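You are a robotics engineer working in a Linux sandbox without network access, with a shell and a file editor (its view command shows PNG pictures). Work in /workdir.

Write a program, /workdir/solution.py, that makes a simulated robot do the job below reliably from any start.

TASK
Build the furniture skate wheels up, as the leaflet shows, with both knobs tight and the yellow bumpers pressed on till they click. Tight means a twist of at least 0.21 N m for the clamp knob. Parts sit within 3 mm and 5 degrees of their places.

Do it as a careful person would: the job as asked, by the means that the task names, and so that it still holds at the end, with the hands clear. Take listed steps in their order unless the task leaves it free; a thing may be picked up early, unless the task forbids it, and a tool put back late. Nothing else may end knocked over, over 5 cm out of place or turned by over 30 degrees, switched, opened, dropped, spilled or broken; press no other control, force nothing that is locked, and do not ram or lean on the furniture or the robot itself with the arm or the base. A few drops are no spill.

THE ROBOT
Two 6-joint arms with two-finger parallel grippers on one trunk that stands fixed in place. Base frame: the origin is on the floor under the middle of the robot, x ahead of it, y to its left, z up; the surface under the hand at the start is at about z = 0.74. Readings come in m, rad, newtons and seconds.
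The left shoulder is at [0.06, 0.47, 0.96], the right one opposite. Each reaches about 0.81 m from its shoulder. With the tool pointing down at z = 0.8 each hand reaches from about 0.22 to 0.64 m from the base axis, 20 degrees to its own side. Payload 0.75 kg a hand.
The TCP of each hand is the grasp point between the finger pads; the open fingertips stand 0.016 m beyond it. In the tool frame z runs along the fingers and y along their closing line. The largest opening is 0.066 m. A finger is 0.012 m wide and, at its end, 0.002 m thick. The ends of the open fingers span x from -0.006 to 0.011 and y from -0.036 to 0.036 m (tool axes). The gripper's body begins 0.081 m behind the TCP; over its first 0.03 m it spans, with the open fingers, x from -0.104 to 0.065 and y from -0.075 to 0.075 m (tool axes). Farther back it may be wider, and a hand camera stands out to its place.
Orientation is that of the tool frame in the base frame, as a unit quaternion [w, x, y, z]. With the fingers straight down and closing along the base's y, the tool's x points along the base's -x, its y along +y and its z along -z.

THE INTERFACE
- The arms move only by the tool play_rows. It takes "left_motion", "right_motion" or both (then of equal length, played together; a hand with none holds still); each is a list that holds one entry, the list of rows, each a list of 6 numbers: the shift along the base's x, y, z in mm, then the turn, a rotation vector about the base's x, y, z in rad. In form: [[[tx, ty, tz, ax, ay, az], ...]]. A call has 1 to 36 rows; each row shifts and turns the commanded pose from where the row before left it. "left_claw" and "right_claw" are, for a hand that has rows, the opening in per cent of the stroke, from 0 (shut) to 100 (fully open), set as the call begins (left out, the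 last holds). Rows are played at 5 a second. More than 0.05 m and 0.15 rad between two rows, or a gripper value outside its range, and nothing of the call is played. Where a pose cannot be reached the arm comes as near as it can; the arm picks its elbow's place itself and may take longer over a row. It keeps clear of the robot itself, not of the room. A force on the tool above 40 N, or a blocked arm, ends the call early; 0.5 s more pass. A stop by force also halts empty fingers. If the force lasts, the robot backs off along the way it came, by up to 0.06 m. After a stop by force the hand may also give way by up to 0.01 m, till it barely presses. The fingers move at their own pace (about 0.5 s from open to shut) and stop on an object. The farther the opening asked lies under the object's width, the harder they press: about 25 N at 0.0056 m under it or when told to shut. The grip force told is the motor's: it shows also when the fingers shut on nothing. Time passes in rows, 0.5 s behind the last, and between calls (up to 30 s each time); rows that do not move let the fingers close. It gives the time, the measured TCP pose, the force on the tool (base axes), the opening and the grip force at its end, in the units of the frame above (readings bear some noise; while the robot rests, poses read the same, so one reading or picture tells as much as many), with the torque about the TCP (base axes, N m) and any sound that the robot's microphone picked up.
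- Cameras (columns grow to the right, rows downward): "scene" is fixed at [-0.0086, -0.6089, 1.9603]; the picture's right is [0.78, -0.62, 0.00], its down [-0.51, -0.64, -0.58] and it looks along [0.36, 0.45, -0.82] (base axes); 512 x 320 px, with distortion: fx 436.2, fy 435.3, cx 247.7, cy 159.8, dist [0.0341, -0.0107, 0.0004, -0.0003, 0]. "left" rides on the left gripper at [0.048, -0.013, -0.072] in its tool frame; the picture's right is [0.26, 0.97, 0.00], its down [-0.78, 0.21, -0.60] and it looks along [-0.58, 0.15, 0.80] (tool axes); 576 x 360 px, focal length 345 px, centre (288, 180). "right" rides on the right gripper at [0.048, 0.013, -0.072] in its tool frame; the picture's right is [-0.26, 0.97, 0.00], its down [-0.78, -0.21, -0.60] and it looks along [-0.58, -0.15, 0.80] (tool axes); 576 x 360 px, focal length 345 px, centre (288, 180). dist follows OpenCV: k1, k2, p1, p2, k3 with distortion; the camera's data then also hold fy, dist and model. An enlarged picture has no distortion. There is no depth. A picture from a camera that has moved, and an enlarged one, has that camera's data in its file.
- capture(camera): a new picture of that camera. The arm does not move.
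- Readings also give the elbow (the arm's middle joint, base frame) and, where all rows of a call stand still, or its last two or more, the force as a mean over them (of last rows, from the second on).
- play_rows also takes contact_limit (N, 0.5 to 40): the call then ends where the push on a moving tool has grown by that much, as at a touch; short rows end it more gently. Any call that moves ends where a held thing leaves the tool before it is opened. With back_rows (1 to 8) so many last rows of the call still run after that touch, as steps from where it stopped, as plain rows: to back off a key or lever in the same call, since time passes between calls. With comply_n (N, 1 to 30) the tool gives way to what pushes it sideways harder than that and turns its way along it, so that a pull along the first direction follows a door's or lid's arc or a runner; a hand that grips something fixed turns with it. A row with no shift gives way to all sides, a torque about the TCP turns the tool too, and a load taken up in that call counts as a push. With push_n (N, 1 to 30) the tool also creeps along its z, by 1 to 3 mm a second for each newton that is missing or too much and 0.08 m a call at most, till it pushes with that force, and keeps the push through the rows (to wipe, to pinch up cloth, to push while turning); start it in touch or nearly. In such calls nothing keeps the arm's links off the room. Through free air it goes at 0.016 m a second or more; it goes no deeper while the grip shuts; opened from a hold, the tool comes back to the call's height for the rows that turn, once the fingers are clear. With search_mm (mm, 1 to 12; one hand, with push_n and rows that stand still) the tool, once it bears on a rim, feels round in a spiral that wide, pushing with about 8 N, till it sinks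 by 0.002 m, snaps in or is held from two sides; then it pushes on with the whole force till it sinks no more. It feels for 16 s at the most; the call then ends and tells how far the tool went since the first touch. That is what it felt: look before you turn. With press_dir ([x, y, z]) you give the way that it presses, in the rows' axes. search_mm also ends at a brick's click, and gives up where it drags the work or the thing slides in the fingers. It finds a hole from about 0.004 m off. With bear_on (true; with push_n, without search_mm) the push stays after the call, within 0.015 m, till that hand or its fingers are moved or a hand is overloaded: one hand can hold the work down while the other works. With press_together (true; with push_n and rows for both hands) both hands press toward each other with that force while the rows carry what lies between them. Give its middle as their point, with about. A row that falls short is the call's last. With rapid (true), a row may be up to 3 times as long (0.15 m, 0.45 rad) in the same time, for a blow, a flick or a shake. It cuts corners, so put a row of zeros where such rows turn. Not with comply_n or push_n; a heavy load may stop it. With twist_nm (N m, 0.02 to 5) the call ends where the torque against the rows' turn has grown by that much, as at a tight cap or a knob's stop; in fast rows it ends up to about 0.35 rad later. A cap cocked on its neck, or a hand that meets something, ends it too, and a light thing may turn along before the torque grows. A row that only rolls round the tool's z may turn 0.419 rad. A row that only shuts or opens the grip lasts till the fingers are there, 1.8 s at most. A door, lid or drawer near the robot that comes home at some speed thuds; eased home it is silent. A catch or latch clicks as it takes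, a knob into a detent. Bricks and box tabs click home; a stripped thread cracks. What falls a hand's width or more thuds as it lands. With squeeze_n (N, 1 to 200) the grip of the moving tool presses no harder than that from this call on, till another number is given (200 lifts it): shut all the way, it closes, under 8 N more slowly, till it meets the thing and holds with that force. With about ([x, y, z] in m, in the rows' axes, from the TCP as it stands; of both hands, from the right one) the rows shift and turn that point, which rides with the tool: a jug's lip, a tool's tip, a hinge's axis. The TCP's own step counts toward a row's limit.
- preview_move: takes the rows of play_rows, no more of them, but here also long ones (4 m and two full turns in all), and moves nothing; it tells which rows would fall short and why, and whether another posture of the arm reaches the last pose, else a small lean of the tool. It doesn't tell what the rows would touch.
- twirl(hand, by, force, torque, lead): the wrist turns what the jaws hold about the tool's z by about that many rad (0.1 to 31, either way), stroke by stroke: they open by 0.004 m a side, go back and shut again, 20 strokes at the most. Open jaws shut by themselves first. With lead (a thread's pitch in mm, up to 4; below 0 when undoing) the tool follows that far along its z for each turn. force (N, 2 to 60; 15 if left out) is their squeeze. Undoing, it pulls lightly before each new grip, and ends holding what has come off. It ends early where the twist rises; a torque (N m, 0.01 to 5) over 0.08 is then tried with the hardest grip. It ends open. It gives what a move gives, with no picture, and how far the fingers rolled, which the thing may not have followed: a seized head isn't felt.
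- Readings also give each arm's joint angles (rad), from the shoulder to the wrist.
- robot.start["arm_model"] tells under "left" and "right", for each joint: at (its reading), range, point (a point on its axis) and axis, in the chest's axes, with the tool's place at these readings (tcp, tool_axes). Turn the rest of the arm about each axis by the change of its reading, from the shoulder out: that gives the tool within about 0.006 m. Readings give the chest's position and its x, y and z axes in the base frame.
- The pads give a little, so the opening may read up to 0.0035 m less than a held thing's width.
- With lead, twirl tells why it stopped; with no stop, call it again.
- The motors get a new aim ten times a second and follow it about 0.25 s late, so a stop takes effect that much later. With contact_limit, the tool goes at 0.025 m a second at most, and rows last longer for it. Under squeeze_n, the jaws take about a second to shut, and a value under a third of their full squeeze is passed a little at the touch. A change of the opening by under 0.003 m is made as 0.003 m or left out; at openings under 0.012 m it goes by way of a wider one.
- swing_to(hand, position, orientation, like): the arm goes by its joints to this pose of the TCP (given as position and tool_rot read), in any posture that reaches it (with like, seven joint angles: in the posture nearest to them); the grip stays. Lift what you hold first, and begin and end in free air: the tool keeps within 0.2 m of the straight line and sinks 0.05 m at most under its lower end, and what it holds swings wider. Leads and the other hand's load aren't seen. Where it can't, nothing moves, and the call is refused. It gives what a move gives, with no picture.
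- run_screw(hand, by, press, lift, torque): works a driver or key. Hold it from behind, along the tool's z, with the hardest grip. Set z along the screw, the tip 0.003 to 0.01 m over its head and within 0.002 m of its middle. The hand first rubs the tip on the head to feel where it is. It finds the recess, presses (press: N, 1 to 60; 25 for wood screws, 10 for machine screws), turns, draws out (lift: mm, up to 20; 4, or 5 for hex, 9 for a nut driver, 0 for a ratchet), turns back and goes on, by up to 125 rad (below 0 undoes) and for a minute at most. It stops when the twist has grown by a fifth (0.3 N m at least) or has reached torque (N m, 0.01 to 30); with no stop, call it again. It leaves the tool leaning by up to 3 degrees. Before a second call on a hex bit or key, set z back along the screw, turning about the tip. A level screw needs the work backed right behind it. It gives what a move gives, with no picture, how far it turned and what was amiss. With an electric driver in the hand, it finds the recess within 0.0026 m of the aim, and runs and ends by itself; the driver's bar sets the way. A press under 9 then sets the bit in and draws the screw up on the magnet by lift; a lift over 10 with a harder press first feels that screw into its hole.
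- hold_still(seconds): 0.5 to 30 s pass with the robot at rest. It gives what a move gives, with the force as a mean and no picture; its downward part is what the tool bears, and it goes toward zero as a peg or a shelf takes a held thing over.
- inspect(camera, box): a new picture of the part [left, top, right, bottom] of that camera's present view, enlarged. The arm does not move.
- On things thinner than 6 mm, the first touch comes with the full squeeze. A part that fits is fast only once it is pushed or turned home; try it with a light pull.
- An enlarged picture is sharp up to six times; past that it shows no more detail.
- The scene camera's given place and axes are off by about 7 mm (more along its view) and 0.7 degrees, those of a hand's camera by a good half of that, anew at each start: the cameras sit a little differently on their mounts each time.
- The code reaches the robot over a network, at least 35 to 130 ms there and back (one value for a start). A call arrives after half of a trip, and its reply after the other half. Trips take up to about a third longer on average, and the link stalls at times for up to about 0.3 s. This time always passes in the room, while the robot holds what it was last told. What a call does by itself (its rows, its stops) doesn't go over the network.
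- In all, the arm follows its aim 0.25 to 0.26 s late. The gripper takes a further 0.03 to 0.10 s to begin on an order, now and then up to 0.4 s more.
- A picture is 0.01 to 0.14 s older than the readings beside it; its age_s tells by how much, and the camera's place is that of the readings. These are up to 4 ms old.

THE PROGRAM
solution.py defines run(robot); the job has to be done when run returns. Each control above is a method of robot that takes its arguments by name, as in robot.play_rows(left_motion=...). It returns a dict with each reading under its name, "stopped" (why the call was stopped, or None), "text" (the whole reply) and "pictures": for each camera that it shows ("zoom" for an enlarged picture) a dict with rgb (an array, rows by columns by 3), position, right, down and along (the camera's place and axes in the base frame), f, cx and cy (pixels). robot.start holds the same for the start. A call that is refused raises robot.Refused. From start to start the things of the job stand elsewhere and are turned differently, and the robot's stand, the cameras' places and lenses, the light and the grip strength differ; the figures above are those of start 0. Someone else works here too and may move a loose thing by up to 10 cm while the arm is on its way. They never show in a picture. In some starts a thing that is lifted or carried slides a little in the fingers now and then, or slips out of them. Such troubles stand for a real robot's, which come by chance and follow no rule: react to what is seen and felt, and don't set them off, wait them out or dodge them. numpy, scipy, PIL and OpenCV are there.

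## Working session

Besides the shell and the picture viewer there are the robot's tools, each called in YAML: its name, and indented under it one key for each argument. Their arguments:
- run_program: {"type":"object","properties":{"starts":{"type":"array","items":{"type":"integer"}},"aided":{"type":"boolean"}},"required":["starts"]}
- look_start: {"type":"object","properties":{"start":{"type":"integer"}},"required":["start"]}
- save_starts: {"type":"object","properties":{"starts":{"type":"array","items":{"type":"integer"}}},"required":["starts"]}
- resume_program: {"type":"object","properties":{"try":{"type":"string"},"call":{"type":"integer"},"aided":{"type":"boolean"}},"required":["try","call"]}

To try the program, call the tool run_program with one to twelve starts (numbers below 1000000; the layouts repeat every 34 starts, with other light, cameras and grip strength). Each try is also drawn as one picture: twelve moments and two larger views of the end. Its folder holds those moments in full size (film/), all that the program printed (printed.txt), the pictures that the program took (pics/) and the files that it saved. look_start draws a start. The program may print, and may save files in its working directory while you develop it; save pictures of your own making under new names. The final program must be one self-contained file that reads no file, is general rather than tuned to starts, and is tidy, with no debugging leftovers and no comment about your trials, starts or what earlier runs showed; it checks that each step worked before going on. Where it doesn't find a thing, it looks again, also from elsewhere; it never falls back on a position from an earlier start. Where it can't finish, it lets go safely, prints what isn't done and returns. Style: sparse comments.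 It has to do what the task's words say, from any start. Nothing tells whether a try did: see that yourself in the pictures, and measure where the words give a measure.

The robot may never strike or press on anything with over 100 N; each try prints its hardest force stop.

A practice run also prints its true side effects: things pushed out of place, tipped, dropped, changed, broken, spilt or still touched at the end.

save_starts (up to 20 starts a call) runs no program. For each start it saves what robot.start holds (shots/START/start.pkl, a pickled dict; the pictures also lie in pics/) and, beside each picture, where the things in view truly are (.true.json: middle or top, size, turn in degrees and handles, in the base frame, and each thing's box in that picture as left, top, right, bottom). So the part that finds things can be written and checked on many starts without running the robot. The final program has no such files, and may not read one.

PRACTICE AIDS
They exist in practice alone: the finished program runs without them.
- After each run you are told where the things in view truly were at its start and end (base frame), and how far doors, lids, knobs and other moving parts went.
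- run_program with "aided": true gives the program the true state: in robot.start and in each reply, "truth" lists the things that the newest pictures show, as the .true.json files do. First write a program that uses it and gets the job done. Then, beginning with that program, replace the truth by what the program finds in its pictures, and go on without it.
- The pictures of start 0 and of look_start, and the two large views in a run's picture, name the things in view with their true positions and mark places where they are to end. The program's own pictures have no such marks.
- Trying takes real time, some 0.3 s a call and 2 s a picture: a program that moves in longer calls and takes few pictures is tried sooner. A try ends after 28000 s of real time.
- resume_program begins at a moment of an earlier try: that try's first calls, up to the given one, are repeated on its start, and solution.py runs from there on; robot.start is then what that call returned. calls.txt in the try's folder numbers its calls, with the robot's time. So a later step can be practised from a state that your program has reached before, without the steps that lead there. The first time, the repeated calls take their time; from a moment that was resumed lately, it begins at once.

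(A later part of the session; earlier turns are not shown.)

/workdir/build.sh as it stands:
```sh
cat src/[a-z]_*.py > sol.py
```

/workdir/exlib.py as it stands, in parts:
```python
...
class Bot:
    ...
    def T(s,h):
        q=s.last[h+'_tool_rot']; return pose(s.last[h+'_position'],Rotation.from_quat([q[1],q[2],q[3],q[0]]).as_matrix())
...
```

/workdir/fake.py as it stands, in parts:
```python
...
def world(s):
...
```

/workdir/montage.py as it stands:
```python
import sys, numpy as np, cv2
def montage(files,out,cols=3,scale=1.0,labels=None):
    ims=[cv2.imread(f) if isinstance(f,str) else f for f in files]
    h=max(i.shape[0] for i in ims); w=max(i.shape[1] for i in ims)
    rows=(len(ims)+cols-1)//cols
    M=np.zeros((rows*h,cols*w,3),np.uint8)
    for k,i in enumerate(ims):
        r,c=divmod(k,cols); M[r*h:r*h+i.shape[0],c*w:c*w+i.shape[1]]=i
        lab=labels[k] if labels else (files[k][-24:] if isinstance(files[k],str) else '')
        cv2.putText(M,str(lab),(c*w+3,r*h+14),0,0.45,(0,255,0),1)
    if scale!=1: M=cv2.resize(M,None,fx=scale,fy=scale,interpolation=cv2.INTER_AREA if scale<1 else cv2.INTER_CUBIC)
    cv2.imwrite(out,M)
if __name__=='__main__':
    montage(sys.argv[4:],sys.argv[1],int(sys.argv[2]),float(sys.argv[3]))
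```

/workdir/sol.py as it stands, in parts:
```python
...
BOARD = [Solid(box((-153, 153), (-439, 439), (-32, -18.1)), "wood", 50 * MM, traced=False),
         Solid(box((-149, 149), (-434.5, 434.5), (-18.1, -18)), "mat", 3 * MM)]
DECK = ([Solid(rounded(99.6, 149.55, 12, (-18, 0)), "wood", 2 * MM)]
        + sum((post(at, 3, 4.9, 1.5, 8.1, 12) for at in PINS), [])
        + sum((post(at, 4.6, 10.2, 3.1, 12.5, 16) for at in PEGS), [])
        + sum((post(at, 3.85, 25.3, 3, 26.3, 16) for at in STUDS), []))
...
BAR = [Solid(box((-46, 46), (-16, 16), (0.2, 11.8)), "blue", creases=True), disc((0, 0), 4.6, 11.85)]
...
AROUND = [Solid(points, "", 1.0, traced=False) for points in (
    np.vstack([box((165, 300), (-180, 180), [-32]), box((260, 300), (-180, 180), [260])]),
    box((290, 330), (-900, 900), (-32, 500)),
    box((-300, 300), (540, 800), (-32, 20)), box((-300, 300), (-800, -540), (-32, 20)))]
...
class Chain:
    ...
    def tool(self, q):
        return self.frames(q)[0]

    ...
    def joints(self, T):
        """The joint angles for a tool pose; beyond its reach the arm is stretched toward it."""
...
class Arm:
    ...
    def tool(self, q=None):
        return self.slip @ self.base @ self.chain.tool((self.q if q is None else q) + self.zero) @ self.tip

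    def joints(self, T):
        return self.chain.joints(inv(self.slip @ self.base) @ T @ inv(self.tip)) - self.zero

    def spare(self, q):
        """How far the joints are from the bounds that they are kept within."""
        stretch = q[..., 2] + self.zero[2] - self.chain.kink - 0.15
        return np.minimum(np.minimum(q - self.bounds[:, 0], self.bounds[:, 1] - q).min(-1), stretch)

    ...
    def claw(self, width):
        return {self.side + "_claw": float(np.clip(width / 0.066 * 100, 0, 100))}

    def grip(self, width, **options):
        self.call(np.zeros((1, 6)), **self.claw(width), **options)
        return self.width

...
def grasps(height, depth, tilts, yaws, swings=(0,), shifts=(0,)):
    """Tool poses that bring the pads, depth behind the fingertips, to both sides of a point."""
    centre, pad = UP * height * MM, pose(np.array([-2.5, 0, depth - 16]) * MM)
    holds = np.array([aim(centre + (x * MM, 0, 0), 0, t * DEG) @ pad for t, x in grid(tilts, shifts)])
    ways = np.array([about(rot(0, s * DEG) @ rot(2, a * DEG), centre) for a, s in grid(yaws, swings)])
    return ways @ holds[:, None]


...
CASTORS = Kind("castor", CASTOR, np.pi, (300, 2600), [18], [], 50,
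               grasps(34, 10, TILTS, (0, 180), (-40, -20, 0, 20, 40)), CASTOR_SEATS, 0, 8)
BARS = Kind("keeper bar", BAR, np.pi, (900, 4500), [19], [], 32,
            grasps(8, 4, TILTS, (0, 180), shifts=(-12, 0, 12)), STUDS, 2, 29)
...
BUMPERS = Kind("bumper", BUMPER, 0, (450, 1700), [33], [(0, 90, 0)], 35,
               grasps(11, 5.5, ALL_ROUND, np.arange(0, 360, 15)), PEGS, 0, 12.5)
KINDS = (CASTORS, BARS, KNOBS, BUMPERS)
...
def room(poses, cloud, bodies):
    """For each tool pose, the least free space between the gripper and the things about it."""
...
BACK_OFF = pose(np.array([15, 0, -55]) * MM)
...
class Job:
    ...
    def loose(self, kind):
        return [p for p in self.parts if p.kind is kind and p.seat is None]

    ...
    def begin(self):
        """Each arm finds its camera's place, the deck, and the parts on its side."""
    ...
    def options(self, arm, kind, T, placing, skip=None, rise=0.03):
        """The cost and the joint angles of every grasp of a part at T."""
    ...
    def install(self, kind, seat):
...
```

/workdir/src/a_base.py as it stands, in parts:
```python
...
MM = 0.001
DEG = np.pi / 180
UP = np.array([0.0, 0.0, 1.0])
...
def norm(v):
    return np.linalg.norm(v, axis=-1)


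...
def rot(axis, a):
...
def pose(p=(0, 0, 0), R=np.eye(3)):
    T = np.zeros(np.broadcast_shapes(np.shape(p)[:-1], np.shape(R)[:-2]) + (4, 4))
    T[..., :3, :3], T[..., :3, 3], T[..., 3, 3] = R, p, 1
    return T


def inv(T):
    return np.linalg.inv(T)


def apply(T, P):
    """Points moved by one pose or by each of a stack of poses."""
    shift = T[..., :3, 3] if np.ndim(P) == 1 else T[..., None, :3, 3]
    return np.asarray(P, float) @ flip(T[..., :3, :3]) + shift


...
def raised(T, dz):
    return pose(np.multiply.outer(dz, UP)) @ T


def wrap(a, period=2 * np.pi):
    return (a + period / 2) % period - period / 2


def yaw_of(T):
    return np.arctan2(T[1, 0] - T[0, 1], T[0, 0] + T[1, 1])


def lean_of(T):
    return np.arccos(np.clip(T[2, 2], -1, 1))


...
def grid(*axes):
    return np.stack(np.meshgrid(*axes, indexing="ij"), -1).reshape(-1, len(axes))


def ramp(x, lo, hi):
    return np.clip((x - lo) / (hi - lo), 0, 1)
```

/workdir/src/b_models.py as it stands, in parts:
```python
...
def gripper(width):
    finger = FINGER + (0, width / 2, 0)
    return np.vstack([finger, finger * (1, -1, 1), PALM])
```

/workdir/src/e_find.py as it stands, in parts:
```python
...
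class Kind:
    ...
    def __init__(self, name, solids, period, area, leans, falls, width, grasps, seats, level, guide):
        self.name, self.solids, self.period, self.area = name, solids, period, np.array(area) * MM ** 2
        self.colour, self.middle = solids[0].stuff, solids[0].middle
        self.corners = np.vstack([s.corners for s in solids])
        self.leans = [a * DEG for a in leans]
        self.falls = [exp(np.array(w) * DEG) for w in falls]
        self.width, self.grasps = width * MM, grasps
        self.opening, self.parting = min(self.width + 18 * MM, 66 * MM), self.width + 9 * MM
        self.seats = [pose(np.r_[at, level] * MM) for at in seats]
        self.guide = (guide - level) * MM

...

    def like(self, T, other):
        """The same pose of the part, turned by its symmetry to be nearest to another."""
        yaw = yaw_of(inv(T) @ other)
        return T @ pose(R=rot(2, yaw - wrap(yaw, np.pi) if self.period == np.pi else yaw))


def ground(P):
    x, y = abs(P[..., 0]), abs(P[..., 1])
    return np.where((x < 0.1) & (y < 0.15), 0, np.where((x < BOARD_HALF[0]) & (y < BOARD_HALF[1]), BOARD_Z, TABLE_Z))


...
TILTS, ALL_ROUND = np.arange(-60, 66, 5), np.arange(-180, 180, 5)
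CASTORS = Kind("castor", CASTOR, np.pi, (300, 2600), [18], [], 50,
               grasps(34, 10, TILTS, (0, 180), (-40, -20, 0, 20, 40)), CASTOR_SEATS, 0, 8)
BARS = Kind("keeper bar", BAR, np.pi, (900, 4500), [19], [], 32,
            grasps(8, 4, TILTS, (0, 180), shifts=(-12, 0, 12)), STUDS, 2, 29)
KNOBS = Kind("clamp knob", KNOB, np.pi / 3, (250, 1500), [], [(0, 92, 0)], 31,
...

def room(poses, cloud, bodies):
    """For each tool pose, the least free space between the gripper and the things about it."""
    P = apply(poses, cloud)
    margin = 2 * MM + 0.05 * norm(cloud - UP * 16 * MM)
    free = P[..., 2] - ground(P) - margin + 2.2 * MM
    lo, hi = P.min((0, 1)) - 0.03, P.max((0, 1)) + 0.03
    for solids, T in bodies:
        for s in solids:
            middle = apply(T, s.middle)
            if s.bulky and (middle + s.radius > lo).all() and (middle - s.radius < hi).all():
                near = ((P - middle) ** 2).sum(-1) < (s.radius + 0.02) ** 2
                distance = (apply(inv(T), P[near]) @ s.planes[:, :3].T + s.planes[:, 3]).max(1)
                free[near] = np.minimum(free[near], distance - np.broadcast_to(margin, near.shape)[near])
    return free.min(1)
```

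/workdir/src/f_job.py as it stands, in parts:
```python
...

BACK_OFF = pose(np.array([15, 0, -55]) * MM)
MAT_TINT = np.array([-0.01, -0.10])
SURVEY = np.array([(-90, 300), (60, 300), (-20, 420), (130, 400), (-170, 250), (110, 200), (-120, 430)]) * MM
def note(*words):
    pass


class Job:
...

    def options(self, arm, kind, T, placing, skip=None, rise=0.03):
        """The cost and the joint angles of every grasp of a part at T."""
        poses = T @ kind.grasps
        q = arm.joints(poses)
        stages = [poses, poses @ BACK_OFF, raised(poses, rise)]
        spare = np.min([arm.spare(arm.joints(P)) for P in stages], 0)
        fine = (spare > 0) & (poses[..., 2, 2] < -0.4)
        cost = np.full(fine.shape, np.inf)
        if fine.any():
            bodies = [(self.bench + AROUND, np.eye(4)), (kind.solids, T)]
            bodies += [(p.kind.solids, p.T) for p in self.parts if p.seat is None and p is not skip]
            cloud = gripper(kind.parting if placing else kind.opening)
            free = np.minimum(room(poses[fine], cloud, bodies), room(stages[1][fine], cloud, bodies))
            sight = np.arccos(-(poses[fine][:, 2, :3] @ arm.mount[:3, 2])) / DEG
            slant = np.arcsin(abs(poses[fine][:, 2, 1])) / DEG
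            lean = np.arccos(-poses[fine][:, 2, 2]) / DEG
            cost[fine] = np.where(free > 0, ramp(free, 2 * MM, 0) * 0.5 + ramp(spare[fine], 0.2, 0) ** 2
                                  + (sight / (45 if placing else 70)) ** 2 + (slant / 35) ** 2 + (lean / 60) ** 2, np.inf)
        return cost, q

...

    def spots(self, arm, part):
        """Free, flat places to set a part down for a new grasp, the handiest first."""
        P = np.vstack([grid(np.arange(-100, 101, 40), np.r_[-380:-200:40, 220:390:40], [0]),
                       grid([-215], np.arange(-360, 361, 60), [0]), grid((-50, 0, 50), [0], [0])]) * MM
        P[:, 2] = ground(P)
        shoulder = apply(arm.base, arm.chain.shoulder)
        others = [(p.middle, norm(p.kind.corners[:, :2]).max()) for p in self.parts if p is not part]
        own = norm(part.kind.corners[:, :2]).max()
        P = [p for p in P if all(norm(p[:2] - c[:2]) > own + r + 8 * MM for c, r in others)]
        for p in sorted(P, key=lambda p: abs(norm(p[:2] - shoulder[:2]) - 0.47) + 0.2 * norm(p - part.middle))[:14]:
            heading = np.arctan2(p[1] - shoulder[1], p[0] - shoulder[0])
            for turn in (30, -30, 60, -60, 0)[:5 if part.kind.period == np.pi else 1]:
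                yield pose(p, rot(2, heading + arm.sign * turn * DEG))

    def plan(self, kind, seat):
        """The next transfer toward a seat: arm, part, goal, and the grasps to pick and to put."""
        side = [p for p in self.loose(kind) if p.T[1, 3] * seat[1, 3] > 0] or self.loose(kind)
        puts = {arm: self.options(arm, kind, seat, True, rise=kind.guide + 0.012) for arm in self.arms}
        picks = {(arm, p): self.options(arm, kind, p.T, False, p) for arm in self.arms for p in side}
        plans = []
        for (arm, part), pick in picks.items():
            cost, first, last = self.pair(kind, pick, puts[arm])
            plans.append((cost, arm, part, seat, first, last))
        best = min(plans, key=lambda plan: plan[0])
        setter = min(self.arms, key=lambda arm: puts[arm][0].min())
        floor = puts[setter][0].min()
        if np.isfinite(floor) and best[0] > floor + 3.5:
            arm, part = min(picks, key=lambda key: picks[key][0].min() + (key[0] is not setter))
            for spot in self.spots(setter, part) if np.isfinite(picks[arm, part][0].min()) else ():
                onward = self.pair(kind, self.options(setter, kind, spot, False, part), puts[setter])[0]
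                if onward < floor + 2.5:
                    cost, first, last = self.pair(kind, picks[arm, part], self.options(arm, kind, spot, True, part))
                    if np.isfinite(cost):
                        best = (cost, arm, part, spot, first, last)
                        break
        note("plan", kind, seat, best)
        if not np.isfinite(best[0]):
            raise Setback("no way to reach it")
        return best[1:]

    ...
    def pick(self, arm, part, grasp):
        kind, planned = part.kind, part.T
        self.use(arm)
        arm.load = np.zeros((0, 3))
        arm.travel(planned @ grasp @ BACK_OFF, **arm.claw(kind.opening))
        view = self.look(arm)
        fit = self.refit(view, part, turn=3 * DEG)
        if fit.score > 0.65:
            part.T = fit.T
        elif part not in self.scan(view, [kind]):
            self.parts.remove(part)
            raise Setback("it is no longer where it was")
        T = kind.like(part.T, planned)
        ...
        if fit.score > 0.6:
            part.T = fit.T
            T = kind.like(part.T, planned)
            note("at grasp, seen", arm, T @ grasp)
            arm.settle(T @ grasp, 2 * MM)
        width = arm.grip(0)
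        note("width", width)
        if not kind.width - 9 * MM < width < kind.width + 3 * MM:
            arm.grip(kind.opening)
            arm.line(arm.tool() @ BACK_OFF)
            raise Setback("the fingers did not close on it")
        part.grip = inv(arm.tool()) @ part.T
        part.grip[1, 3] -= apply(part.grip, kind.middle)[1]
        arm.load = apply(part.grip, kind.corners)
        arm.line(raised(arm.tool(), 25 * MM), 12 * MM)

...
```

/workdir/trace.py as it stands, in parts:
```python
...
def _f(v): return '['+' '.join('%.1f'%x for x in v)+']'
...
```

```bash
cd /workdir && cat fake.py trace.py dev.py && ls runs && ls v | head -30
```

```text
"""A kinematic stand-in with a crude renderer-free world: checks planning only."""
from dev import *
def world(s):
    d=pickle.load(open(f'shots/{s}/start.pkl','rb'))
    class R: start=d
    job=Job(R)
    for a in job.arms: a.base=inv(deck_pose(s)); a.mount=inv(a.read)@View(d['pictures'][a.side]).T
    for n,c,yaw,tilt in truth_parts(s):
        k=[k for k in KINDS if k.name==n][0]; R_=rot(2,(yaw+90)*DEG)
        if tilt>60: R_=rot(1,-np.pi/2) if k is BUMPERS else rot(0,np.pi/2*-np.sign(c[1]))
        elif tilt>6:
            j=0 if abs(abs(c[0])-.153)<abs(abs(c[1])-.439) else 1
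            R_=exp(np.cross(UP,np.eye(3)[j]*np.sign(c[j]))*tilt*DEG)@R_
        T=pose(c,R_)@pose(-UP*CENTRE[n]*MM); job.parts.append(Part(k,k.resting(R_,apply(T,k.middle))))
    return job
if __name__=='__main__':
    import sys,time
    for s in map(int,sys.argv[1:]):
        job=world(s); out=[]; t=time.time()
        for kind in KINDS:
            for seat in sorted(kind.seats,key=lambda T:(-T[1,3],-T[0,3])):
                o=kind.name[0] if kind is not KNOBS else 'K'
                for _ in range(3):
                    try: arm,part,goal,first,last=job.plan(kind,seat)
                    except Setback as e: o+='XXX'; break
                    except ValueError: o+='none'; break
                    sg=lambda T:np.arccos(-T[2,2])/DEG*np.sign(T[2,0])
                    o+='%s%s%.0f/%.0f'%('' if arm.sign*seat[1,3]>0 else '!','' if goal is seat else '*',sg(part.T@first),sg(goal@last)); part.T=goal
                    if goal is seat: part.seat=seat; job.bench=job.bench+[x.moved(goal) for x in kind.solids]; break
                    o+='>'
                out.append(o)
        print(s,' '.join(out),'%.0fs'%(time.time()-t))

# ---- dev tracing
import pickle, traceback, time as _time
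np.set_printoptions(precision=1, suppress=True, linewidth=200)
_S=np.array([1000,1000,1000,1/DEG,1/DEG,1/DEG]); HOOK=[]; _R=[None]
def _f(v): return '['+' '.join('%.1f'%x for x in v)+']'
def note(what,*a):
    t='%3d %5.1f '%(len(_R[0].log)-1,_R[0].time)
    if what=='look':
        arm,view,fit=a; print(t+'look',arm.side,'share %.2f n %.0f'%(fit.share,fit.count),'x',_f(fit.x*_S),'sd',_f(np.sqrt(np.diag(fit.cov))*_S))
    elif what in('found','refit','held'):
        kind,view,fit=a
        if what!='found' or fit.score>0.45: print(t+'  '+what,kind.name,'sc %.2f n %.0f shown %.2f'%(fit.score,fit.count,fit.shown),'at',_f(fit.T[:3,3]*1000),'yaw %.0f lean %.1f'%(yaw_of(fit.T)/DEG,lean_of(fit.T)/DEG),'x',_f(fit.x*_S))
    elif what=='plan':
        kind,seat,(cost,arm,part,goal,first,last)=a
        d=lambda T:'lean %.0f q %s'%(np.arccos(-T[2,2])/DEG,(arm.joints(T)/DEG).round().astype(int))
        print(t+'PLAN',kind.name,_f(seat[:3,3]*1000),arm.side,'cost %.1f'%cost,'from',_f(part.T[:3,3]*1000),'STAGE '+_f(goal[:3,3]*1000) if goal is not seat else '',d(part.T@first),'->',d(goal@last))
    elif len(a)==2 and isinstance(a[0],Arm):
        arm,T=a; print(t+'  '+what,'miss',_f(gap(arm.tool(),T)*_S),'F',arm.reply[arm.side+'_force'],'M',arm.reply[arm.side+'_wrist_torque'],'w %.1f'%(arm.width*1000),'play',_f(arm.play[1:3]*1000))
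    elif what=='hover': print(t+'  part off',_f(a[0]*_S))
    else: print(t+'  '+what,*a)
    for h in HOOK: h(what,*a)
class Recorder:
    def __init__(s,robot): s._r=robot; s.start=robot.start; s.Refused=robot.Refused; s.log=[('start',{},s._strip(robot.start))]; s.time=robot.start.get('time',0); _R[0]=s
    def _strip(s,r): return dict(r,pictures={k:{a:b for a,b in p.items() if a!='rgb'} for k,p in r.get('pictures',{}).items()})
    def __getattr__(s,name):
        def call(**k):
            r=getattr(s._r,name)(**k); s.log.append((name,k,s._strip(r))); s.time=r.get('time',s.time)
            odd=[l for l in r['text'].split('\n') if not l.startswith(('left_','right_','time','chest','left joints','right joints','taken')) and 'times; it' not in l]
            if odd or r['stopped']: print('%3d !'%(len(s.log)-1),r['stopped'],odd)
            return r
        return call
_run=run
def run(robot):
    rec=Recorder(robot)
    try: (globals().get('experiment') or _run)(rec)
    except Exception: traceback.print_exc(file=__import__('sys').stdout)
    finally:
        if not hasattr(robot,'replay'): pickle.dump(rec.log,open('log.pkl','wb'))
        print('\n'*40+'calls %d time %.0f cpu %.0f'%(len(rec.log),rec.time,_time.process_time()))
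from sol import *
import pickle,json,glob
from montage import montage
np.set_printoptions(precision=2,suppress=True,linewidth=200)
def draw(view,bodies,s=1.0,gamma=0.8,crop=None):
    im=(255*(view.rgb/255)**gamma).astype(np.uint8)[:,:,::-1]
    o=np.zeros(2)
    if crop is not None:
        x0,y0,x1,y1=[int(c) for c in crop]; x0=max(x0,0);y0=max(y0,0); im=im[y0:y1,x0:x1]; o=np.array([x0,y0])
    im=cv2.resize(im,None,fx=s,fy=s,interpolation=cv2.INTER_CUBIC)
    for k,b in enumerate(bodies):
        Q,n,w,st=view.outline(b[0],b[1])
        col=b[2] if len(b)>2 else [(0,255,0),(255,0,255),(255,255,0),(0,0,255)][k%4]
        for u in (view.project(apply(b[1],Q))+0.5-o)*s-0.5: cv2.circle(im,(int(u[0]*16),int(u[1]*16)),int(10 if s>1.4 else 6),col,-1,cv2.LINE_AA,4)
    return im
def tool(r,h):
    q=r[h+'_tool_rot']; return pose(r[h+'_position'],Rotation.from_quat([q[1],q[2],q[3],q[0]]).as_matrix())
def hand_shots(path):
    log=pickle.load(open(path,'rb')); last=None; out=[]
    for n,k,r in log:
        if 'left_position' in r: last=r
        if n=='start': out+=[(h,r['pictures'][h],r) for h in HANDS]
        elif k.get('camera') in HANDS: out.append((k['camera'],list(r['pictures'].values())[0],last))
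    return out
DECKS={**{s:(535,-20) for s in (0,1,9,13,19,20,25,31,32,33)},**{s:(535,30) for s in (2,10,14)},**{s:(585,30) for s in (3,7,11,15,16,22,26,28,29,30)},**{s:(535,-70) for s in (4,5,8,12,17,18,24)},6:(635,80),21:(585,-20),27:(585,-20),23:(535,-120)}
def deck_pose(s): return pose([DECKS[s%34][0]/1000,DECKS[s%34][1]/1000,0.772])
from scipy.spatial import cKDTree
def tune(make,params,items,free=None,rounds=4,reach=3,cov=None,sig=1.0,pose_prior=None,verbose=True):
    """items: list of [view,T,(extra)] ; make(params,extra)->solids. Joint fit of the shape parameters and poses."""
    free=free or list(params); cov=spread(0.01,0.1) if cov is None else cov
    for rnd in range(rounds):
        H=np.eye(len(free))/sig**2*0.05; g=np.zeros(len(free)); cache={}; tot=0;sq=0;sh=[]
        for it in items:
            v,T=it[:2]; ex=it[2] if len(it)>2 else None
            if ex not in cache: cache[ex]=[make(params,ex)]+[make({**params,k:params[k]+0.3},ex) for k in free]
            S=cache[ex]
            guess=T if pose_prior is None else it[3]
            f=Fit([v],S[0],T,cov,reaches=(reach+2,reach,2)); it[1]=T=f.T; sh.append(f.share)
            Q,n,w,st=v.outline(S[0],T)
            if len(Q)<10: continue
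            P=apply(T,Q); uv=v.project(P); off,clear=v.edges(uv,n,st,reach)
            w=w*clear/(1+(off/1.5)**2)**2
            Jp=np.array([((v.project(apply(twist(np.eye(6)[i]*1e-5,T[:3,3]),P))-uv)*n).sum(1)/1e-5 for i in range(6)]).T
            Js=[]
            for S2 in S[1:]:
                Q2,n2,_,_=v.outline(S2,T); uv2=v.project(apply(T,Q2))
                d,j=cKDTree(np.c_[Q2*1000,n2*8]).query(np.c_[Q*1000,n*8])
                Js.append(np.where(d<3,((uv2[j]-uv)*n2[j]).sum(1),0)/0.3)
            Js=np.array(Js).T
            Pi=np.linalg.inv(cov); A=(Jp.T*w)@Jp+Pi; B=(Jp.T*w)@Js; gp=(Jp.T*w)@off
            if pose_prior is not None: gp=gp+Pi@gap(T,guess)
            H+=(Js.T*w)@Js-B.T@np.linalg.solve(A,B); g+=(Js.T*w)@off-B.T@np.linalg.solve(A,gp)
            tot+=w.sum(); sq+=(w*off**2).sum()
        d=np.linalg.solve(H,g)
        for k,x in zip(free,d): params[k]+=float(np.clip(x,-1.5,1.5))
        if verbose and rnd in(0,rounds-1): print('rms %.2f share %.2f'%((sq/tot)**.5,np.mean(sh)),' '.join(f'{k}={params[k]:.2f}±{s:.2f}' for k,s in zip(free,np.sqrt(np.diag(np.linalg.inv(H))))))
    return params
def mount_of(start,h):
    v=View(start['pictures'][h]); T=tool(start,h); F=fingers(start[h+'_gripper_width'])
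    f=max((Fit([v],F,T@pose(np.array(o)*MM),spread(0.004,0.004),v.T[:3,3],reaches=(24,12,8,5,3)) for o in [(0,0,0),(0,0,5),(0,0,-5)]),key=lambda f:f.share)
    return inv(f.T)@v.T
def bench_views(path,s,hands=HANDS,skip_start=True):
    log=pickle.load(open(path,'rb')); M={h:mount_of(log[0][2],h) for h in HANDS}; out=[]
    for h,shot,r in hand_shots(path)[2 if skip_start else 0:]:
        if h not in hands: continue
        T=tool(r,h); v=View(shot,T@M[h]); v.screens=[(fingers(r[h+'_gripper_width']+0.0005),T)]
        out.append((h,v,r))
    return out,M
def truth_parts(s):
    seen={}
    for c in ['scene','left','right']:
        for t in json.load(open(f'shots/{s%34}/pics/000_{c}.true.json'))['things']:
            if 'yaw' in t and 'skate' not in t['name']: seen[(t['name'],tuple(t['centre']))]=t
    D=inv(deck_pose(s))
    return [(t['name'].replace('corner ',''),apply(D,t['centre']),t['yaw'],t['tilt']) for t in seen.values()]
def mkview(d):
    v=View(d['shot'],d['cam'],np.array(d['tint'])-(-0.01,-0.10) if np.ndim(d['tint']) else (0,0)); v.screens=[(fingers(d['w']+0.0005),d['tool']),(DECK[:1],np.eye(4))]; return v
CENTRE={'castor':21.5,'keeper bar':6,'clamp knob':13,'bumper':10}
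002_start1
004_start11
005_start11
006_start1
007_start12
007_start14
007_start23
007_start29
007_start4
007_start6
008_start11
found.pkl
m.png
m2.png
out.txt
res8.pkl
res8b.pkl
views.pkl
```

View /workdir/start0/pics/000_scene.png

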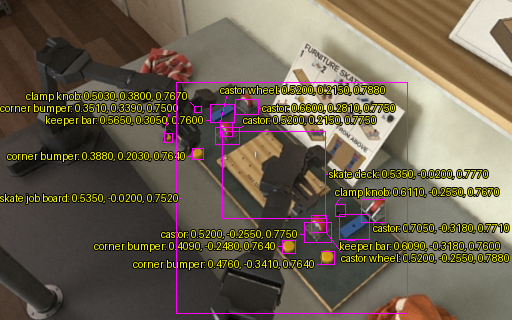

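```bash
cd /workdir && sh build.sh && cat > t.py <<'E'
from fake import *
import time
for s,kind in ((0,CASTORS),(3,BARS),(4,BARS)):
    job=world(s)
    for p in job.loose(kind):
        arm=job.arms[int(p.T[1,3]<0)]
        poses=p.T@kind.grasps
        sp=[arm.spare(arm.joints(P)) for P in (poses,poses@BACK_OFF,raised(poses,.03))]
        fine=(np.min(sp,0)>0)&(poses[...,2,2]<-0.4)
        t=time.time(); c,q=job.options(arm,kind,p.T,False,p); t=time.time()-t
        print(s,kind.name,(p.T[:3,3]*1000).round(),'yaw %.0f lean %.0f'%(yaw_of(p.T)/DEG,lean_of(p.T)/DEG),[(x>0).sum() for x in sp],fine.sum(),np.isfinite(c).sum(),'%.2f'%c.min(),'%.2fs'%t)
        if not np.isfinite(c.min()) and fine.any():
            cloud=gripper(kind.opening)
            for name,b in [('none',[]),('bench',[(job.bench+AROUND,np.eye(4))]),('self',[(kind.solids,p.T)])]+[(o.kind.name+str((o.T[:2,3]*1000).round()),[(o.kind.solids,o.T)]) for o in job.parts if o is not p and norm(o.T[:3,3]-p.T[:3,3])<.12]:
                print('   ',name,(np.sort(room(poses[fine],cloud,b))[::-1][:3]*1000).round(1))
    for seat in kind.seats:
        arm=job.arms[int(seat[1,3]<0)]
        c,q=job.options(arm,kind,seat,True,rise=kind.guide+.012); print('  seat',seat[:2,3]*1000,np.isfinite(c).sum(),'%.2f'%c.min())
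print(len(gripper(.05)),[k.grasps.shape for k in KINDS])
E
python3 t.py
```

```text
0 castor [-15. 235. -18.] yaw 0 lean 0 [np.int64(133), np.int64(125), np.int64(135)] 119 71 0.17 0.32s
0 castor [125. 301. -18.] yaw -173 lean 0 [np.int64(77), np.int64(82), np.int64(81)] 70 29 0.18 0.16s
0 castor [ -15. -235.  -18.] yaw 0 lean 0 [np.int64(129), np.int64(124), np.int64(135)] 116 65 0.16 0.30s
0 castor [ 162. -298.  -21.] yaw 91 lean 22 [np.int64(0), np.int64(20), np.int64(9)] 0 0 inf 0.00s
  seat [-64. -85.] 88 0.33
  seat [-64.  85.] 79 0.33
  seat [ 64. -85.] 38 0.39
  seat [64. 85.] 27 0.68
3 keeper bar [106. 426. -18.] yaw -22 lean 0 [np.int64(57), np.int64(57), np.int64(58)] 54 0 inf 0.07s
    none [2.  1.7 1.7]
    bench [-0.2 -0.5 -0.5]
    self [2.  1.7 1.7]
    clamp knob[142. 332.] [2.  1.7 1.7]
3 keeper bar [  48. -450.  -22.] yaw 157 lean 19 [np.int64(52), np.int64(54), np.int64(57)] 51 50 0.53 0.05s
  seat [  0. -85.] 26 0.69
  seat [ 0. 85.] 43 0.42
4 keeper bar [145. 238. -18.] yaw 98 lean 0 [np.int64(0), np.int64(0), np.int64(0)] 0 0 inf 0.00s
4 keeper bar [ 138. -365.  -18.] yaw -113 lean 0 [np.int64(60), np.int64(68), np.int64(66)] 60 0 inf 0.07s
    none [2.  1.7 1.7]
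    bench [-0.2 -0.5 -0.5]
    self [2.  1.7 1.7]
    clamp knob[  61. -390.] [2.  1.7 1.7]
  seat [  0. -85.] 66 0.42
  seat [ 0. 85.] 29 0.66
568 [(26, 10, 4, 4), (78, 2, 4, 4), (72, 24, 4, 4), (72, 24, 4, 4)]
```

```bash
cd /workdir && python3 - <<'E'
import re
p='src/e_find.py'; s=open(p).read()
s=s.replace('''        self.width, self.grasps = width * MM, grasps
        self.opening, self.parting = min(self.width + 18 * MM, 66 * MM), self.width + 9 * MM
''','''        self.width, self.grasps = width * MM, grasps
        self.parting = self.width + 9 * MM
''')
s=s.replace('''    def like(self, T, other):''','''    def askew(self, grasp):
        """By how much a grasp of a long part is turned off square; the part yields as the fingers shut."""
        return wrap(np.arctan2(-grasp[..., 0, 1], grasp[..., 1, 1]), np.pi) * (self.solids is BAR)

    def opening(self, grasp):
        return np.minimum(self.width + 18 * MM + 0.03 * abs(self.askew(grasp)), 66 * MM)

    def like(self, T, other):''')
s=s.replace("(0, 180), (-40, -20, 0, 20, 40))","(0, 180), np.arange(-60, 61, 20))")
s=s.replace("grasps(8, 4, TILTS, (0, 180), shifts=(-12, 0, 12))","grasps(8, 4, TILTS, grid((0, 180), (0, -20, 20, -35, 35)).sum(1), shifts=(-12, 0, 12))")
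i=s.index('def room(')
s=s[:i]+'''# ---------------------------------------------------------------- choosing grasps

BACK_OFF = pose(np.array([15, 0, -55]) * MM)


def room(poses, cloud, bodies):
    """For each tool pose, the least free space between the gripper and the things about it."""
    P = apply(poses, cloud)
    margin = np.broadcast_to(2 * MM + 0.05 * norm(cloud * (1, 0, 1) - UP * 16 * MM), P.shape[:2])
    free = P[..., 2] - ground(P) - margin + 2.2 * MM
    lo, hi = P.min((0, 1)) - 0.03, P.max((0, 1)) + 0.03
    for solids, T in bodies:
        for s in solids:
            middle = apply(T, s.middle)
            if s.bulky and (middle + s.radius > lo).all() and (middle - s.radius < hi).all():
                near = ((P - middle) ** 2).sum(-1) < (s.radius + 0.02) ** 2
                distance = (apply(inv(T), P[near]) @ s.planes[:, :3].T + s.planes[:, 3]).max(1)
                free[near] = np.minimum(free[near], distance - margin[near])
    return free.min(1)


class Options:
    """What each grasp of a part at T costs an arm. Free space is checked only as it matters."""

    def __init__(self, arm, kind, T, bodies, rise=None):
        placing, askew = rise is not None, abs(kind.askew(kind.grasps))
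        self.kind, self.poses, self.bodies = kind, T @ kind.grasps, bodies + [(kind.solids, T)]
        self.widths = np.where(placing, kind.parting, kind.opening(kind.grasps))
        self.q = arm.joints(self.poses)
        stages = (self.poses, self.poses @ BACK_OFF, raised(self.poses, rise or 0.03))
        spare = np.min([arm.spare(arm.joints(P)) for P in stages], 0)
        up = self.poses[..., 2, :3]
        sight, slant, lean = np.arccos(np.clip([-up @ arm.mount[:3, 2], up[..., 1], -up[..., 2]], -1, 1)) / DEG
        cost = (ramp(spare, 0.2, 0) ** 2 + (sight / (45 if placing else 70)) ** 2 + ((slant - 90) / 35) ** 2
                + (lean / 60) ** 2 + 4 * askew)
        self.open = (spare > 0) & (lean < 67) & ~(placing & (askew > 0.1))
        self.cost = np.where(self.open, cost, np.inf)

    def check(self, rank):
        chosen = self.open & (rank <= np.sort(np.where(self.open, rank, np.inf), None)[30]) & np.isfinite(rank)
        if chosen.any():
            cloud = np.array([gripper(w) for w in self.widths[chosen]])
            free = np.minimum(*(room(self.poses[chosen] @ T, cloud, self.bodies) for T in (np.eye(4), BACK_OFF)))
            self.cost[chosen] += np.where(free > 0, ramp(free, 2 * MM, 0) * 0.5, np.inf)
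            self.open &= ~chosen

    def least(self):
        while self.open.flat[self.cost.argmin()]:
            self.check(self.cost)
        return self.cost.min()

    def pair(self, puts):
        """The cheapest hold that serves both to pick here and to put there: its cost and the two grasps."""
        roll = abs(self.q[:, :, None, 5] - puts.q[:, None, :, 5])
        extra = np.where(roll > (2.6 if self.kind is CASTORS else 7), np.inf, 0.2 * roll)
        while True:
            cost = self.cost[:, :, None] + puts.cost[:, None] + extra
            hold, i, j = np.unravel_index(cost.argmin(), cost.shape)
            if np.isinf(cost.min()) or not (self.open[hold, i] or puts.open[hold, j]):
                return cost.min(), self.kind.grasps[hold, i], self.kind.grasps[hold, j]
            self.check(cost.min(2))
            puts.check(cost.min(1))
'''
open(p,'w').write(s)
p='src/f_job.py'; s=open(p).read()
s=s.replace("BACK_OFF = pose(np.array([15, 0, -55]) * MM)\n","")
i=s.index('    def options('); j=s.index('    def spots(')
s=s[:i]+'''    def options(self, arm, kind, T, part=None, rise=None):
        fixed = [s for s in self.bench + AROUND if s not in BOARD + DECK[:1]]
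        loose = [(p.kind.solids, p.T) for p in self.parts if p.seat is None and p is not part]
        return Options(arm, kind, T, [(fixed, np.eye(4))] + loose, rise)

'''+s[j:]
i=s.index('        puts = {arm:'); j=s.index('        note("plan"')
s=s[:i]+'''        puts = {arm: self.options(arm, kind, seat, rise=kind.guide + 0.012) for arm in self.arms}
        picks = {(arm, p): self.options(arm, kind, p.T, p) for arm in self.arms for p in side}
        plans = []
        for (arm, part), pick in picks.items():
            cost, first, last = pick.pair(puts[arm])
            plans.append((cost, arm, part, seat, first, last))
        best = min(plans, key=lambda plan: plan[0])
        setter = min(self.arms, key=lambda arm: puts[arm].least())
        floor = puts[setter].least()
        if np.isfinite(floor) and best[0] > floor + 3.5:
            arm, part = min(picks, key=lambda key: picks[key].least() + (key[0] is not setter))
            for spot in self.spots(setter, part) if np.isfinite(picks[arm, part].least()) else ():
                if self.options(setter, kind, spot, part).pair(puts[setter])[0] < floor + 2.5:
                    cost, first, last = picks[arm, part].pair(self.options(arm, kind, spot, part, 0.012))
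                    if np.isfinite(cost):
                        best = (cost, arm, part, spot, first, last)
                        break
'''+s[j:]
s=s.replace("arm.claw(kind.opening)","arm.claw(kind.opening(grasp))").replace("arm.grip(kind.opening)","arm.grip(kind.opening(grasp))")
s=s.replace('''        part.grip = inv(arm.tool()) @ part.T
''','''        part.grip = inv(arm.tool()) @ part.T @ pose(R=rot(2, kind.askew(grasp)))
''')
open(p,'w').write(s)
E
sh build.sh && (python3 fake.py $(seq 0 2 33) > v/o1.txt & python3 fake.py $(seq 1 2 33) > v/o2.txt; wait; sort -n v/o1.txt v/o2.txt)
```

```text
0 c35/35 c20/20 c25/25 cXXX k20/20 k20/20 K20/20 K20/20 b30/30 b15/15 b25/25 b20/20 4s
1 c35/35 c25/25 c25/25 c20/20 k15/15 k20/20 K20/20 K20/20 b30/30 b3/30 b25/25 b20/20 5s
2 c25/25 c37/53 c25/25 c25/25 k20/20 k20/20 K20/20 K20/20 b25/25 b20/20 b30/30 b15/15 5s
3 c35/35 c28/20 c40/44 c28/20 k20/20 k28/30 K30/30 K30/30 b40/40 b20/20 b40/40 b20/20 3s
4 c35/40 c20/20 c20/20 c28/20 k*40/40>30/30 k20/20 K25/25 K20/20 b40/40 b20/20 b20/20 b-42/50 5s
5 c35/40 c20/20 c20/20 c20/20 k30/30 k5/5 K25/25 K20/20 b40/40 b20/20 b20/20 b20/20 5s
6 c30/36 c*40/40>20/20 cXXX c30/36 k30/30 kXXX K25/25 KXXX b45/45 b20/20 bXXX b25/25 3s
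7 c31/40 c20/20 c40/44 c20/20 k30/30 k*30/30>30/30 K20/20 K25/25 b40/40 b20/20 b40/40 b20/20 4s
8 c35/40 c32/25 c20/20 c25/15 k30/30 k20/20 K25/25 K20/20 b40/40 b20/20 b20/20 b20/20 5s
9 c35/35 c15/15 c25/25 cXXX k15/15 k25/25 K20/20 K20/20 b30/30 b10/10 b25/25 b20/20 4s
10 c25/25 c20/20 c40/40 c25/25 k20/20 k20/20 K20/20 K20/20 b20/20 b20/20 b30/30 b20/20 4s
11 c35/35 c48/45 c40/44 cXXX k5/20 k30/30 K20/20 KXXX b40/40 b20/20 b40/40 b20/20 5s
12 c35/40 c28/20 c20/20 c20/20 kXXX k24/5 K25/25 K20/20 b40/40 b20/20 b20/20 b20/20 4s
13 c35/35 c20/20 c25/25 c20/20 k*25/40>20/20 k20/20 K20/20 K20/20 b30/30 b20/20 b25/25 b20/20 5s
14 c25/25 c20/20 c40/40 c25/25 k20/20 k20/20 K20/20 KXXX b20/20 b-4/35 b30/30 b20/20 6s
15 c35/35 c25/25 c40/44 c36/30 k15/15 k30/30 K25/25 K30/30 b40/40 b20/20 b40/40 b-42/50 4s
16 c35/35 c28/20 c40/44 c28/20 k30/30 k30/30 K20/20 K30/30 b40/40 b20/20 b40/40 b20/20 3s
17 c35/40 cXXX c20/20 c28/20 k30/30 k20/20 K25/25 K20/20 b40/40 b20/20 b20/20 b20/20 4s
18 c35/40 c20/20 c20/20 c20/20 k30/30 k20/20 K25/25 K20/20 b35/35 b20/20 b20/20 b20/20 4s
19 c30/30 c15/15 c32/25 c5/5 k15/15 k24/25 K20/20 K20/20 b30/30 b20/20 b25/25 b20/20 4s
20 c32/32 c28/20 c25/25 c20/28 k20/20 k20/20 K20/20 K20/20 b30/30 b20/20 b25/25 b20/20 4s
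21 c40/40 c21/21 c30/36 c32/25 k30/30 k20/20 K25/25 K20/20 b40/40 b20/20 b40/40 b-42/50 3s
22 c40/40 c20/20 c40/44 c20/20 k20/20 k30/30 K20/20 K30/30 b40/40 b10/10 b40/40 b20/20 3s
23 c*10/10>!30/36 c35/35 c20/20 c20/20 k*10/10>!20/20 k30/30 K40/40 K20/20 b40/40 b20/20 b15/15 b*33/-60>20/20 8s
24 c24/40 c20/20 c20/20 c20/20 k30/30 k5/5 K25/25 K20/20 b40/40 b20/20 b20/20 b20/20 5s
25 c35/35 c20/20 c25/25 c10/10 k20/20 k20/20 K20/20 K20/20 b30/30 b20/20 b25/25 b20/20 5s
26 c35/35 c*37/50>20/20 c40/44 c32/25 k20/20 k30/30 K25/25 K30/30 b40/40 b20/20 b40/40 b20/20 4s
27 c35/40 c10/10 c44/40 cXXX k30/30 k13/25 K25/25 K20/20 b40/40 b20/20 b40/40 b20/20 3s
28 c40/40 c28/20 c40/44 cXXX k20/20 k25/25 K20/20 K30/30 b40/40 b20/20 b40/40 b20/20 4s
29 c40/40 c20/20 c40/44 c28/20 k20/20 kXXX K20/20 K30/30 b40/40 b-40/50 b40/40 b20/20 3s
30 c35/35 c35/35 c40/44 c40/40 k*30/30>20/20 k30/30 K20/20 K30/30 b40/40 b20/20 b8/45 b20/20 4s
31 c35/35 c25/25 c25/25 c20/20 k10/25 k20/20 K20/20 K20/20 b30/30 b20/20 b25/25 b20/20 4s
32 c35/35 cXXX c25/25 c22/10 k20/20 k15/15 K20/20 K20/20 b30/30 b20/20 b25/25 b20/20 4s
33 c35/35 c26/40 c25/25 c40/35 k20/20 k20/20 K20/20 K20/20 b30/30 b20/20 b25/25 b20/20 2s
```

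```bash
cd /workdir && cat > exp.py <<'E'

def experiment(robot):
    job=Job(robot); job.begin()
    for p in job.parts: print('PART',p.kind.name,_f(p.T[:3,3]*1000),'yaw %.0f lean %.0f'%(yaw_of(p.T)/DEG,lean_of(p.T)/DEG))
    for kind,ids in ((CASTORS,(2,0)),(BARS,(0,)),(BUMPERS,(0,))):
        for i in ids: job.install(kind,kind.seats[i])
E
cat sol.py trace.py exp.py > solution.py; python3 -c "import solution"
```

```text
(no output)
```

run_program:
  starts: [1]

```text
start 1: the program ran to its end; ended at 153 s after 117 calls; force stops 0; side effects: none; picture: runs/009_start1/film.png
truly, at the start (base frame, m): castor middle [0.52, 0.215, 0.775], turned -90.0 degrees; castor middle [0.654, 0.25, 0.775], turned 108.0 degrees; castor middle [0.52, -0.255, 0.775], turned -90.0 degrees; castor middle [0.647, -0.332, 0.775], turned -104.0 degrees; keeper bar middle [0.562, 0.375, 0.76], turned 71.0 degrees; keeper bar middle [0.514, -0.395, 0.76], turned 73.0 degrees; corner bumper middle [0.398, 0.215, 0.764], turned -145.0 degrees; corner bumper middle [0.364, 0.352, 0.757], turned -180.0 degrees; corner bumper middle [0.43, -0.245, 0.764], turned 90.0 degrees; corner bumper middle [0.357, -0.333, 0.75], turned 144.0 degrees; clamp knob middle [0.667, 0.321, 0.767], turned -139.0 degrees; clamp knob middle [0.597, -0.41, 0.767], turned 86.0 degrees; castor wheel middle [0.52, 0.215, 0.788], turned to 0.0 degrees (shut 0.0, open 360.0); skate deck middle [0.535, -0.02, 0.777], turned -90.0 degrees; skate job board middle [0.535, -0.02, 0.752], turned -90.0 degrees; castor wheel middle [0.654, 0.25, 0.788], turned to -0.0 degrees (shut 0.0, open 360.0)
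truly, at the end (base frame, m): castor middle [0.52, 0.215, 0.775], turned -90.0 degrees; castor middle [0.654, 0.25, 0.775], turned 108.0 degrees; castor middle [0.472, -0.106, 0.796], turned -90.0 degrees; castor middle [0.599, -0.105, 0.796], turned -90.0 degrees; keeper bar middle [0.562, 0.375, 0.76], turned 71.0 degrees; keeper bar middle [0.514, -0.395, 0.76], turned 73.0 degrees; corner bumper middle [0.398, 0.215, 0.764], turned -145.0 degrees; corner bumper middle [0.364, 0.352, 0.757], turned -180.0 degrees; corner bumper middle [0.43, -0.245, 0.764], turned 90.0 degrees; corner bumper middle [0.357, -0.333, 0.75], turned 144.0 degrees; clamp knob middle [0.667, 0.321, 0.767], turned -138.0 degrees; clamp knob middle [0.597, -0.41, 0.767], turned 86.0 degrees; orange t-shirt middle [0.521, -0.621, 0.772], its own corners (two of the hem, then the upper outer ends) [[0.436, -0.635, 0.742], [0.513, -0.617, 0.741], [0.569, -0.719, 0.741], [0.464, -0.547, 0.741]], the middle of its top edge [0.611, -0.649, 0.742], 20% lying open; castor wheel middle [0.52, 0.215, 0.788], turned to 0.0 degrees (shut 0.0, open 360.0); towel middle [0.522, 0.636, 0.761], its own corners [[0.486, 0.609, 0.743], [0.572, 0.531, 0.743], [0.551, 0.792, 0.745], [0.388, 0.637, 0.744]], 30% lying open; castor wheel middle [0.472, -0.106, 0.809], turned to 0.3 degrees (shut 0.0, open 360.0)
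truly, parts that move: castor wheel turns from 0 (shut) to 360 (open) degrees: 0 at the start, 0 to 0 on the way, 0 at the end; castor wheel turns from 0 (shut) to 360 (open) degrees: -0 at the start, -0 to -0 on the way, -0 at the end; castor wheel turns from 0 (shut) to 360 (open) degrees: 0 at the start, -0.4 to 0 on the way, -0.4 at the end; castor wheel turns from 0 (shut) to 360 (open) degrees: 0 at the start, 0 to 0 on the way, 0 at the end; castor wheel turns from 0 (shut) to 360 (open) degrees: -0.6 at the start, -0.6 to -0.6 on the way, -0.6 at the end; castor wheel turns from 0 (shut) to 360 (open) degrees: -0.6 at the start, -0.6 to -0.6 on the way, -0.6 at the end; castor wheel turns from 0 (shut) to 360 (open) degrees: -0.6 at the start, -0.6 to -0.6 on the way, -0.6 at the end; castor wheel turns from 0 (shut) to 360 (open) degrees: 0.6 at the start, 0.6 to 0.6 on the way, 0.6 at the end
hown 0.52 at [-20.9 -373.9 -20.2] yaw 163 lean 0.3 x [0.9 0.3 -2.0 0.1 -0.3 -2.0]
109 140.8   found clamp knob sc 0.69 n 20 shown 1.00 at [62.1 -388.8 -19.0] yaw 28 lean 0.2 x [1.0 0.1 -1.0 0.0 -0.2 -1.7]
109 140.8   found bumper sc 1.00 n 17 shown 0.55 at [-104.0 -226.1 -17.7] yaw 1 lean 0.1 x [-5.5 4.1 0.3 0.1 0.1 0.5]
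111 142.9 look right share 0.99 n 110 x [0.2 -0.2 0.0 -0.1 -0.1 0.0] sd [1.2 1.2 1.4 0.3 0.3 0.1]
111 142.9   found keeper bar sc 0.72 n 52 shown 0.45 at [-17.5 -375.3 -18.2] yaw 163 lean 0.5 x [-8.1 3.0 -0.0 0.2 0.4 -1.9]
111 142.9   found clamp knob sc 0.65 n 22 shown 1.00 at [60.2 -388.2 -20.2] yaw 28 lean 0.6 x [-0.2 0.8 -2.2 0.3 0.6 -16.8]
113 146.7 look right share 0.86 n 284 x [0.5 -1.8 0.3 0.4 0.5 -0.2] sd [0.8 0.8 0.4 0.1 0.2 0.1]
113 146.7   found keeper bar sc 0.48 n 30 shown 0.71 at [-39.4 -367.8 -18.1] yaw 163 lean 0.1 x [0.6 0.2 0.1 -0.0 0.1 27.9]
113 146.7   found bumper sc 0.97 n 31 shown 1.00 at [-176.0 -312.8 -32.4] yaw 3 lean 0.7 x [-0.5 -0.1 -0.4 -0.6 0.3 2.5]
113 146.7   found bumper sc 1.00 n 32 shown 0.88 at [-103.7 -224.7 -19.3] yaw 0 lean 0.5 x [0.3 0.2 -1.3 0.1 -0.5 0.4]
115 149.7 look right share 0.86 n 280 x [-0.7 -1.4 1.5 0.3 -0.3 0.2] sd [0.9 0.8 0.7 0.3 0.3 0.0]
115 149.7   found clamp knob sc 0.55 n 11 shown 0.71 at [65.0 -89.0 16.9] yaw -87 lean 92.4 x [-0.3 4.0 0.1 0.4 0.4 3.0]
117 153.1 look right share 0.95 n 175 x [-0.1 -0.9 0.6 0.1 0.4 0.1] sd [0.9 0.7 1.0 0.2 0.2 0.1]
117 153.1   found keeper bar sc 0.99 n 73 shown 0.52 at [-20.7 -374.1 -19.4] yaw 163 lean 0.5 x [-0.3 0.5 -1.2 0.2 0.5 -1.6]
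117 153.1   found clamp knob sc 0.71 n 27 shown 1.00 at [61.0 -389.4 -17.7] yaw 29 lean 0.3 x [-0.1 -0.7 0.3 0.2 0.0 -15.9]
117 153.1   found bumper sc 0.90 n 27 shown 1.00 at [-176.0 -313.2 -32.3] yaw 4 lean 0.1 x [-0.1 0.2 -0.3 0.1 -0.0 3.9]
Traceback (most recent call last):
  File "solution.py", line 1193, in run
    try: (globals().get('experiment') or _run)(rec)
         ~~~~~~~~~~~~~~~~~~~~~~~~~~~~~~~~~~~~~^^^^^
  File "solution.py", line 1203, in experiment
    for i in ids: job.install(kind,kind.seats[i])
                  ~~~~~~~~~~~^^^^^^^^^^^^^^^^^^^^
  File "solution.py", line 1133, in install
    arm, part, goal, first, last = self.plan(kind, seat)
                                   ~~~~~~~~~^^^^^^^^^^^^
  File "solution.py", line 1008, in plan
    best = min(plans, key=lambda plan: plan[0])
ValueError: min() iterable argument is empty








































calls 118 time 153 cpu 19
```

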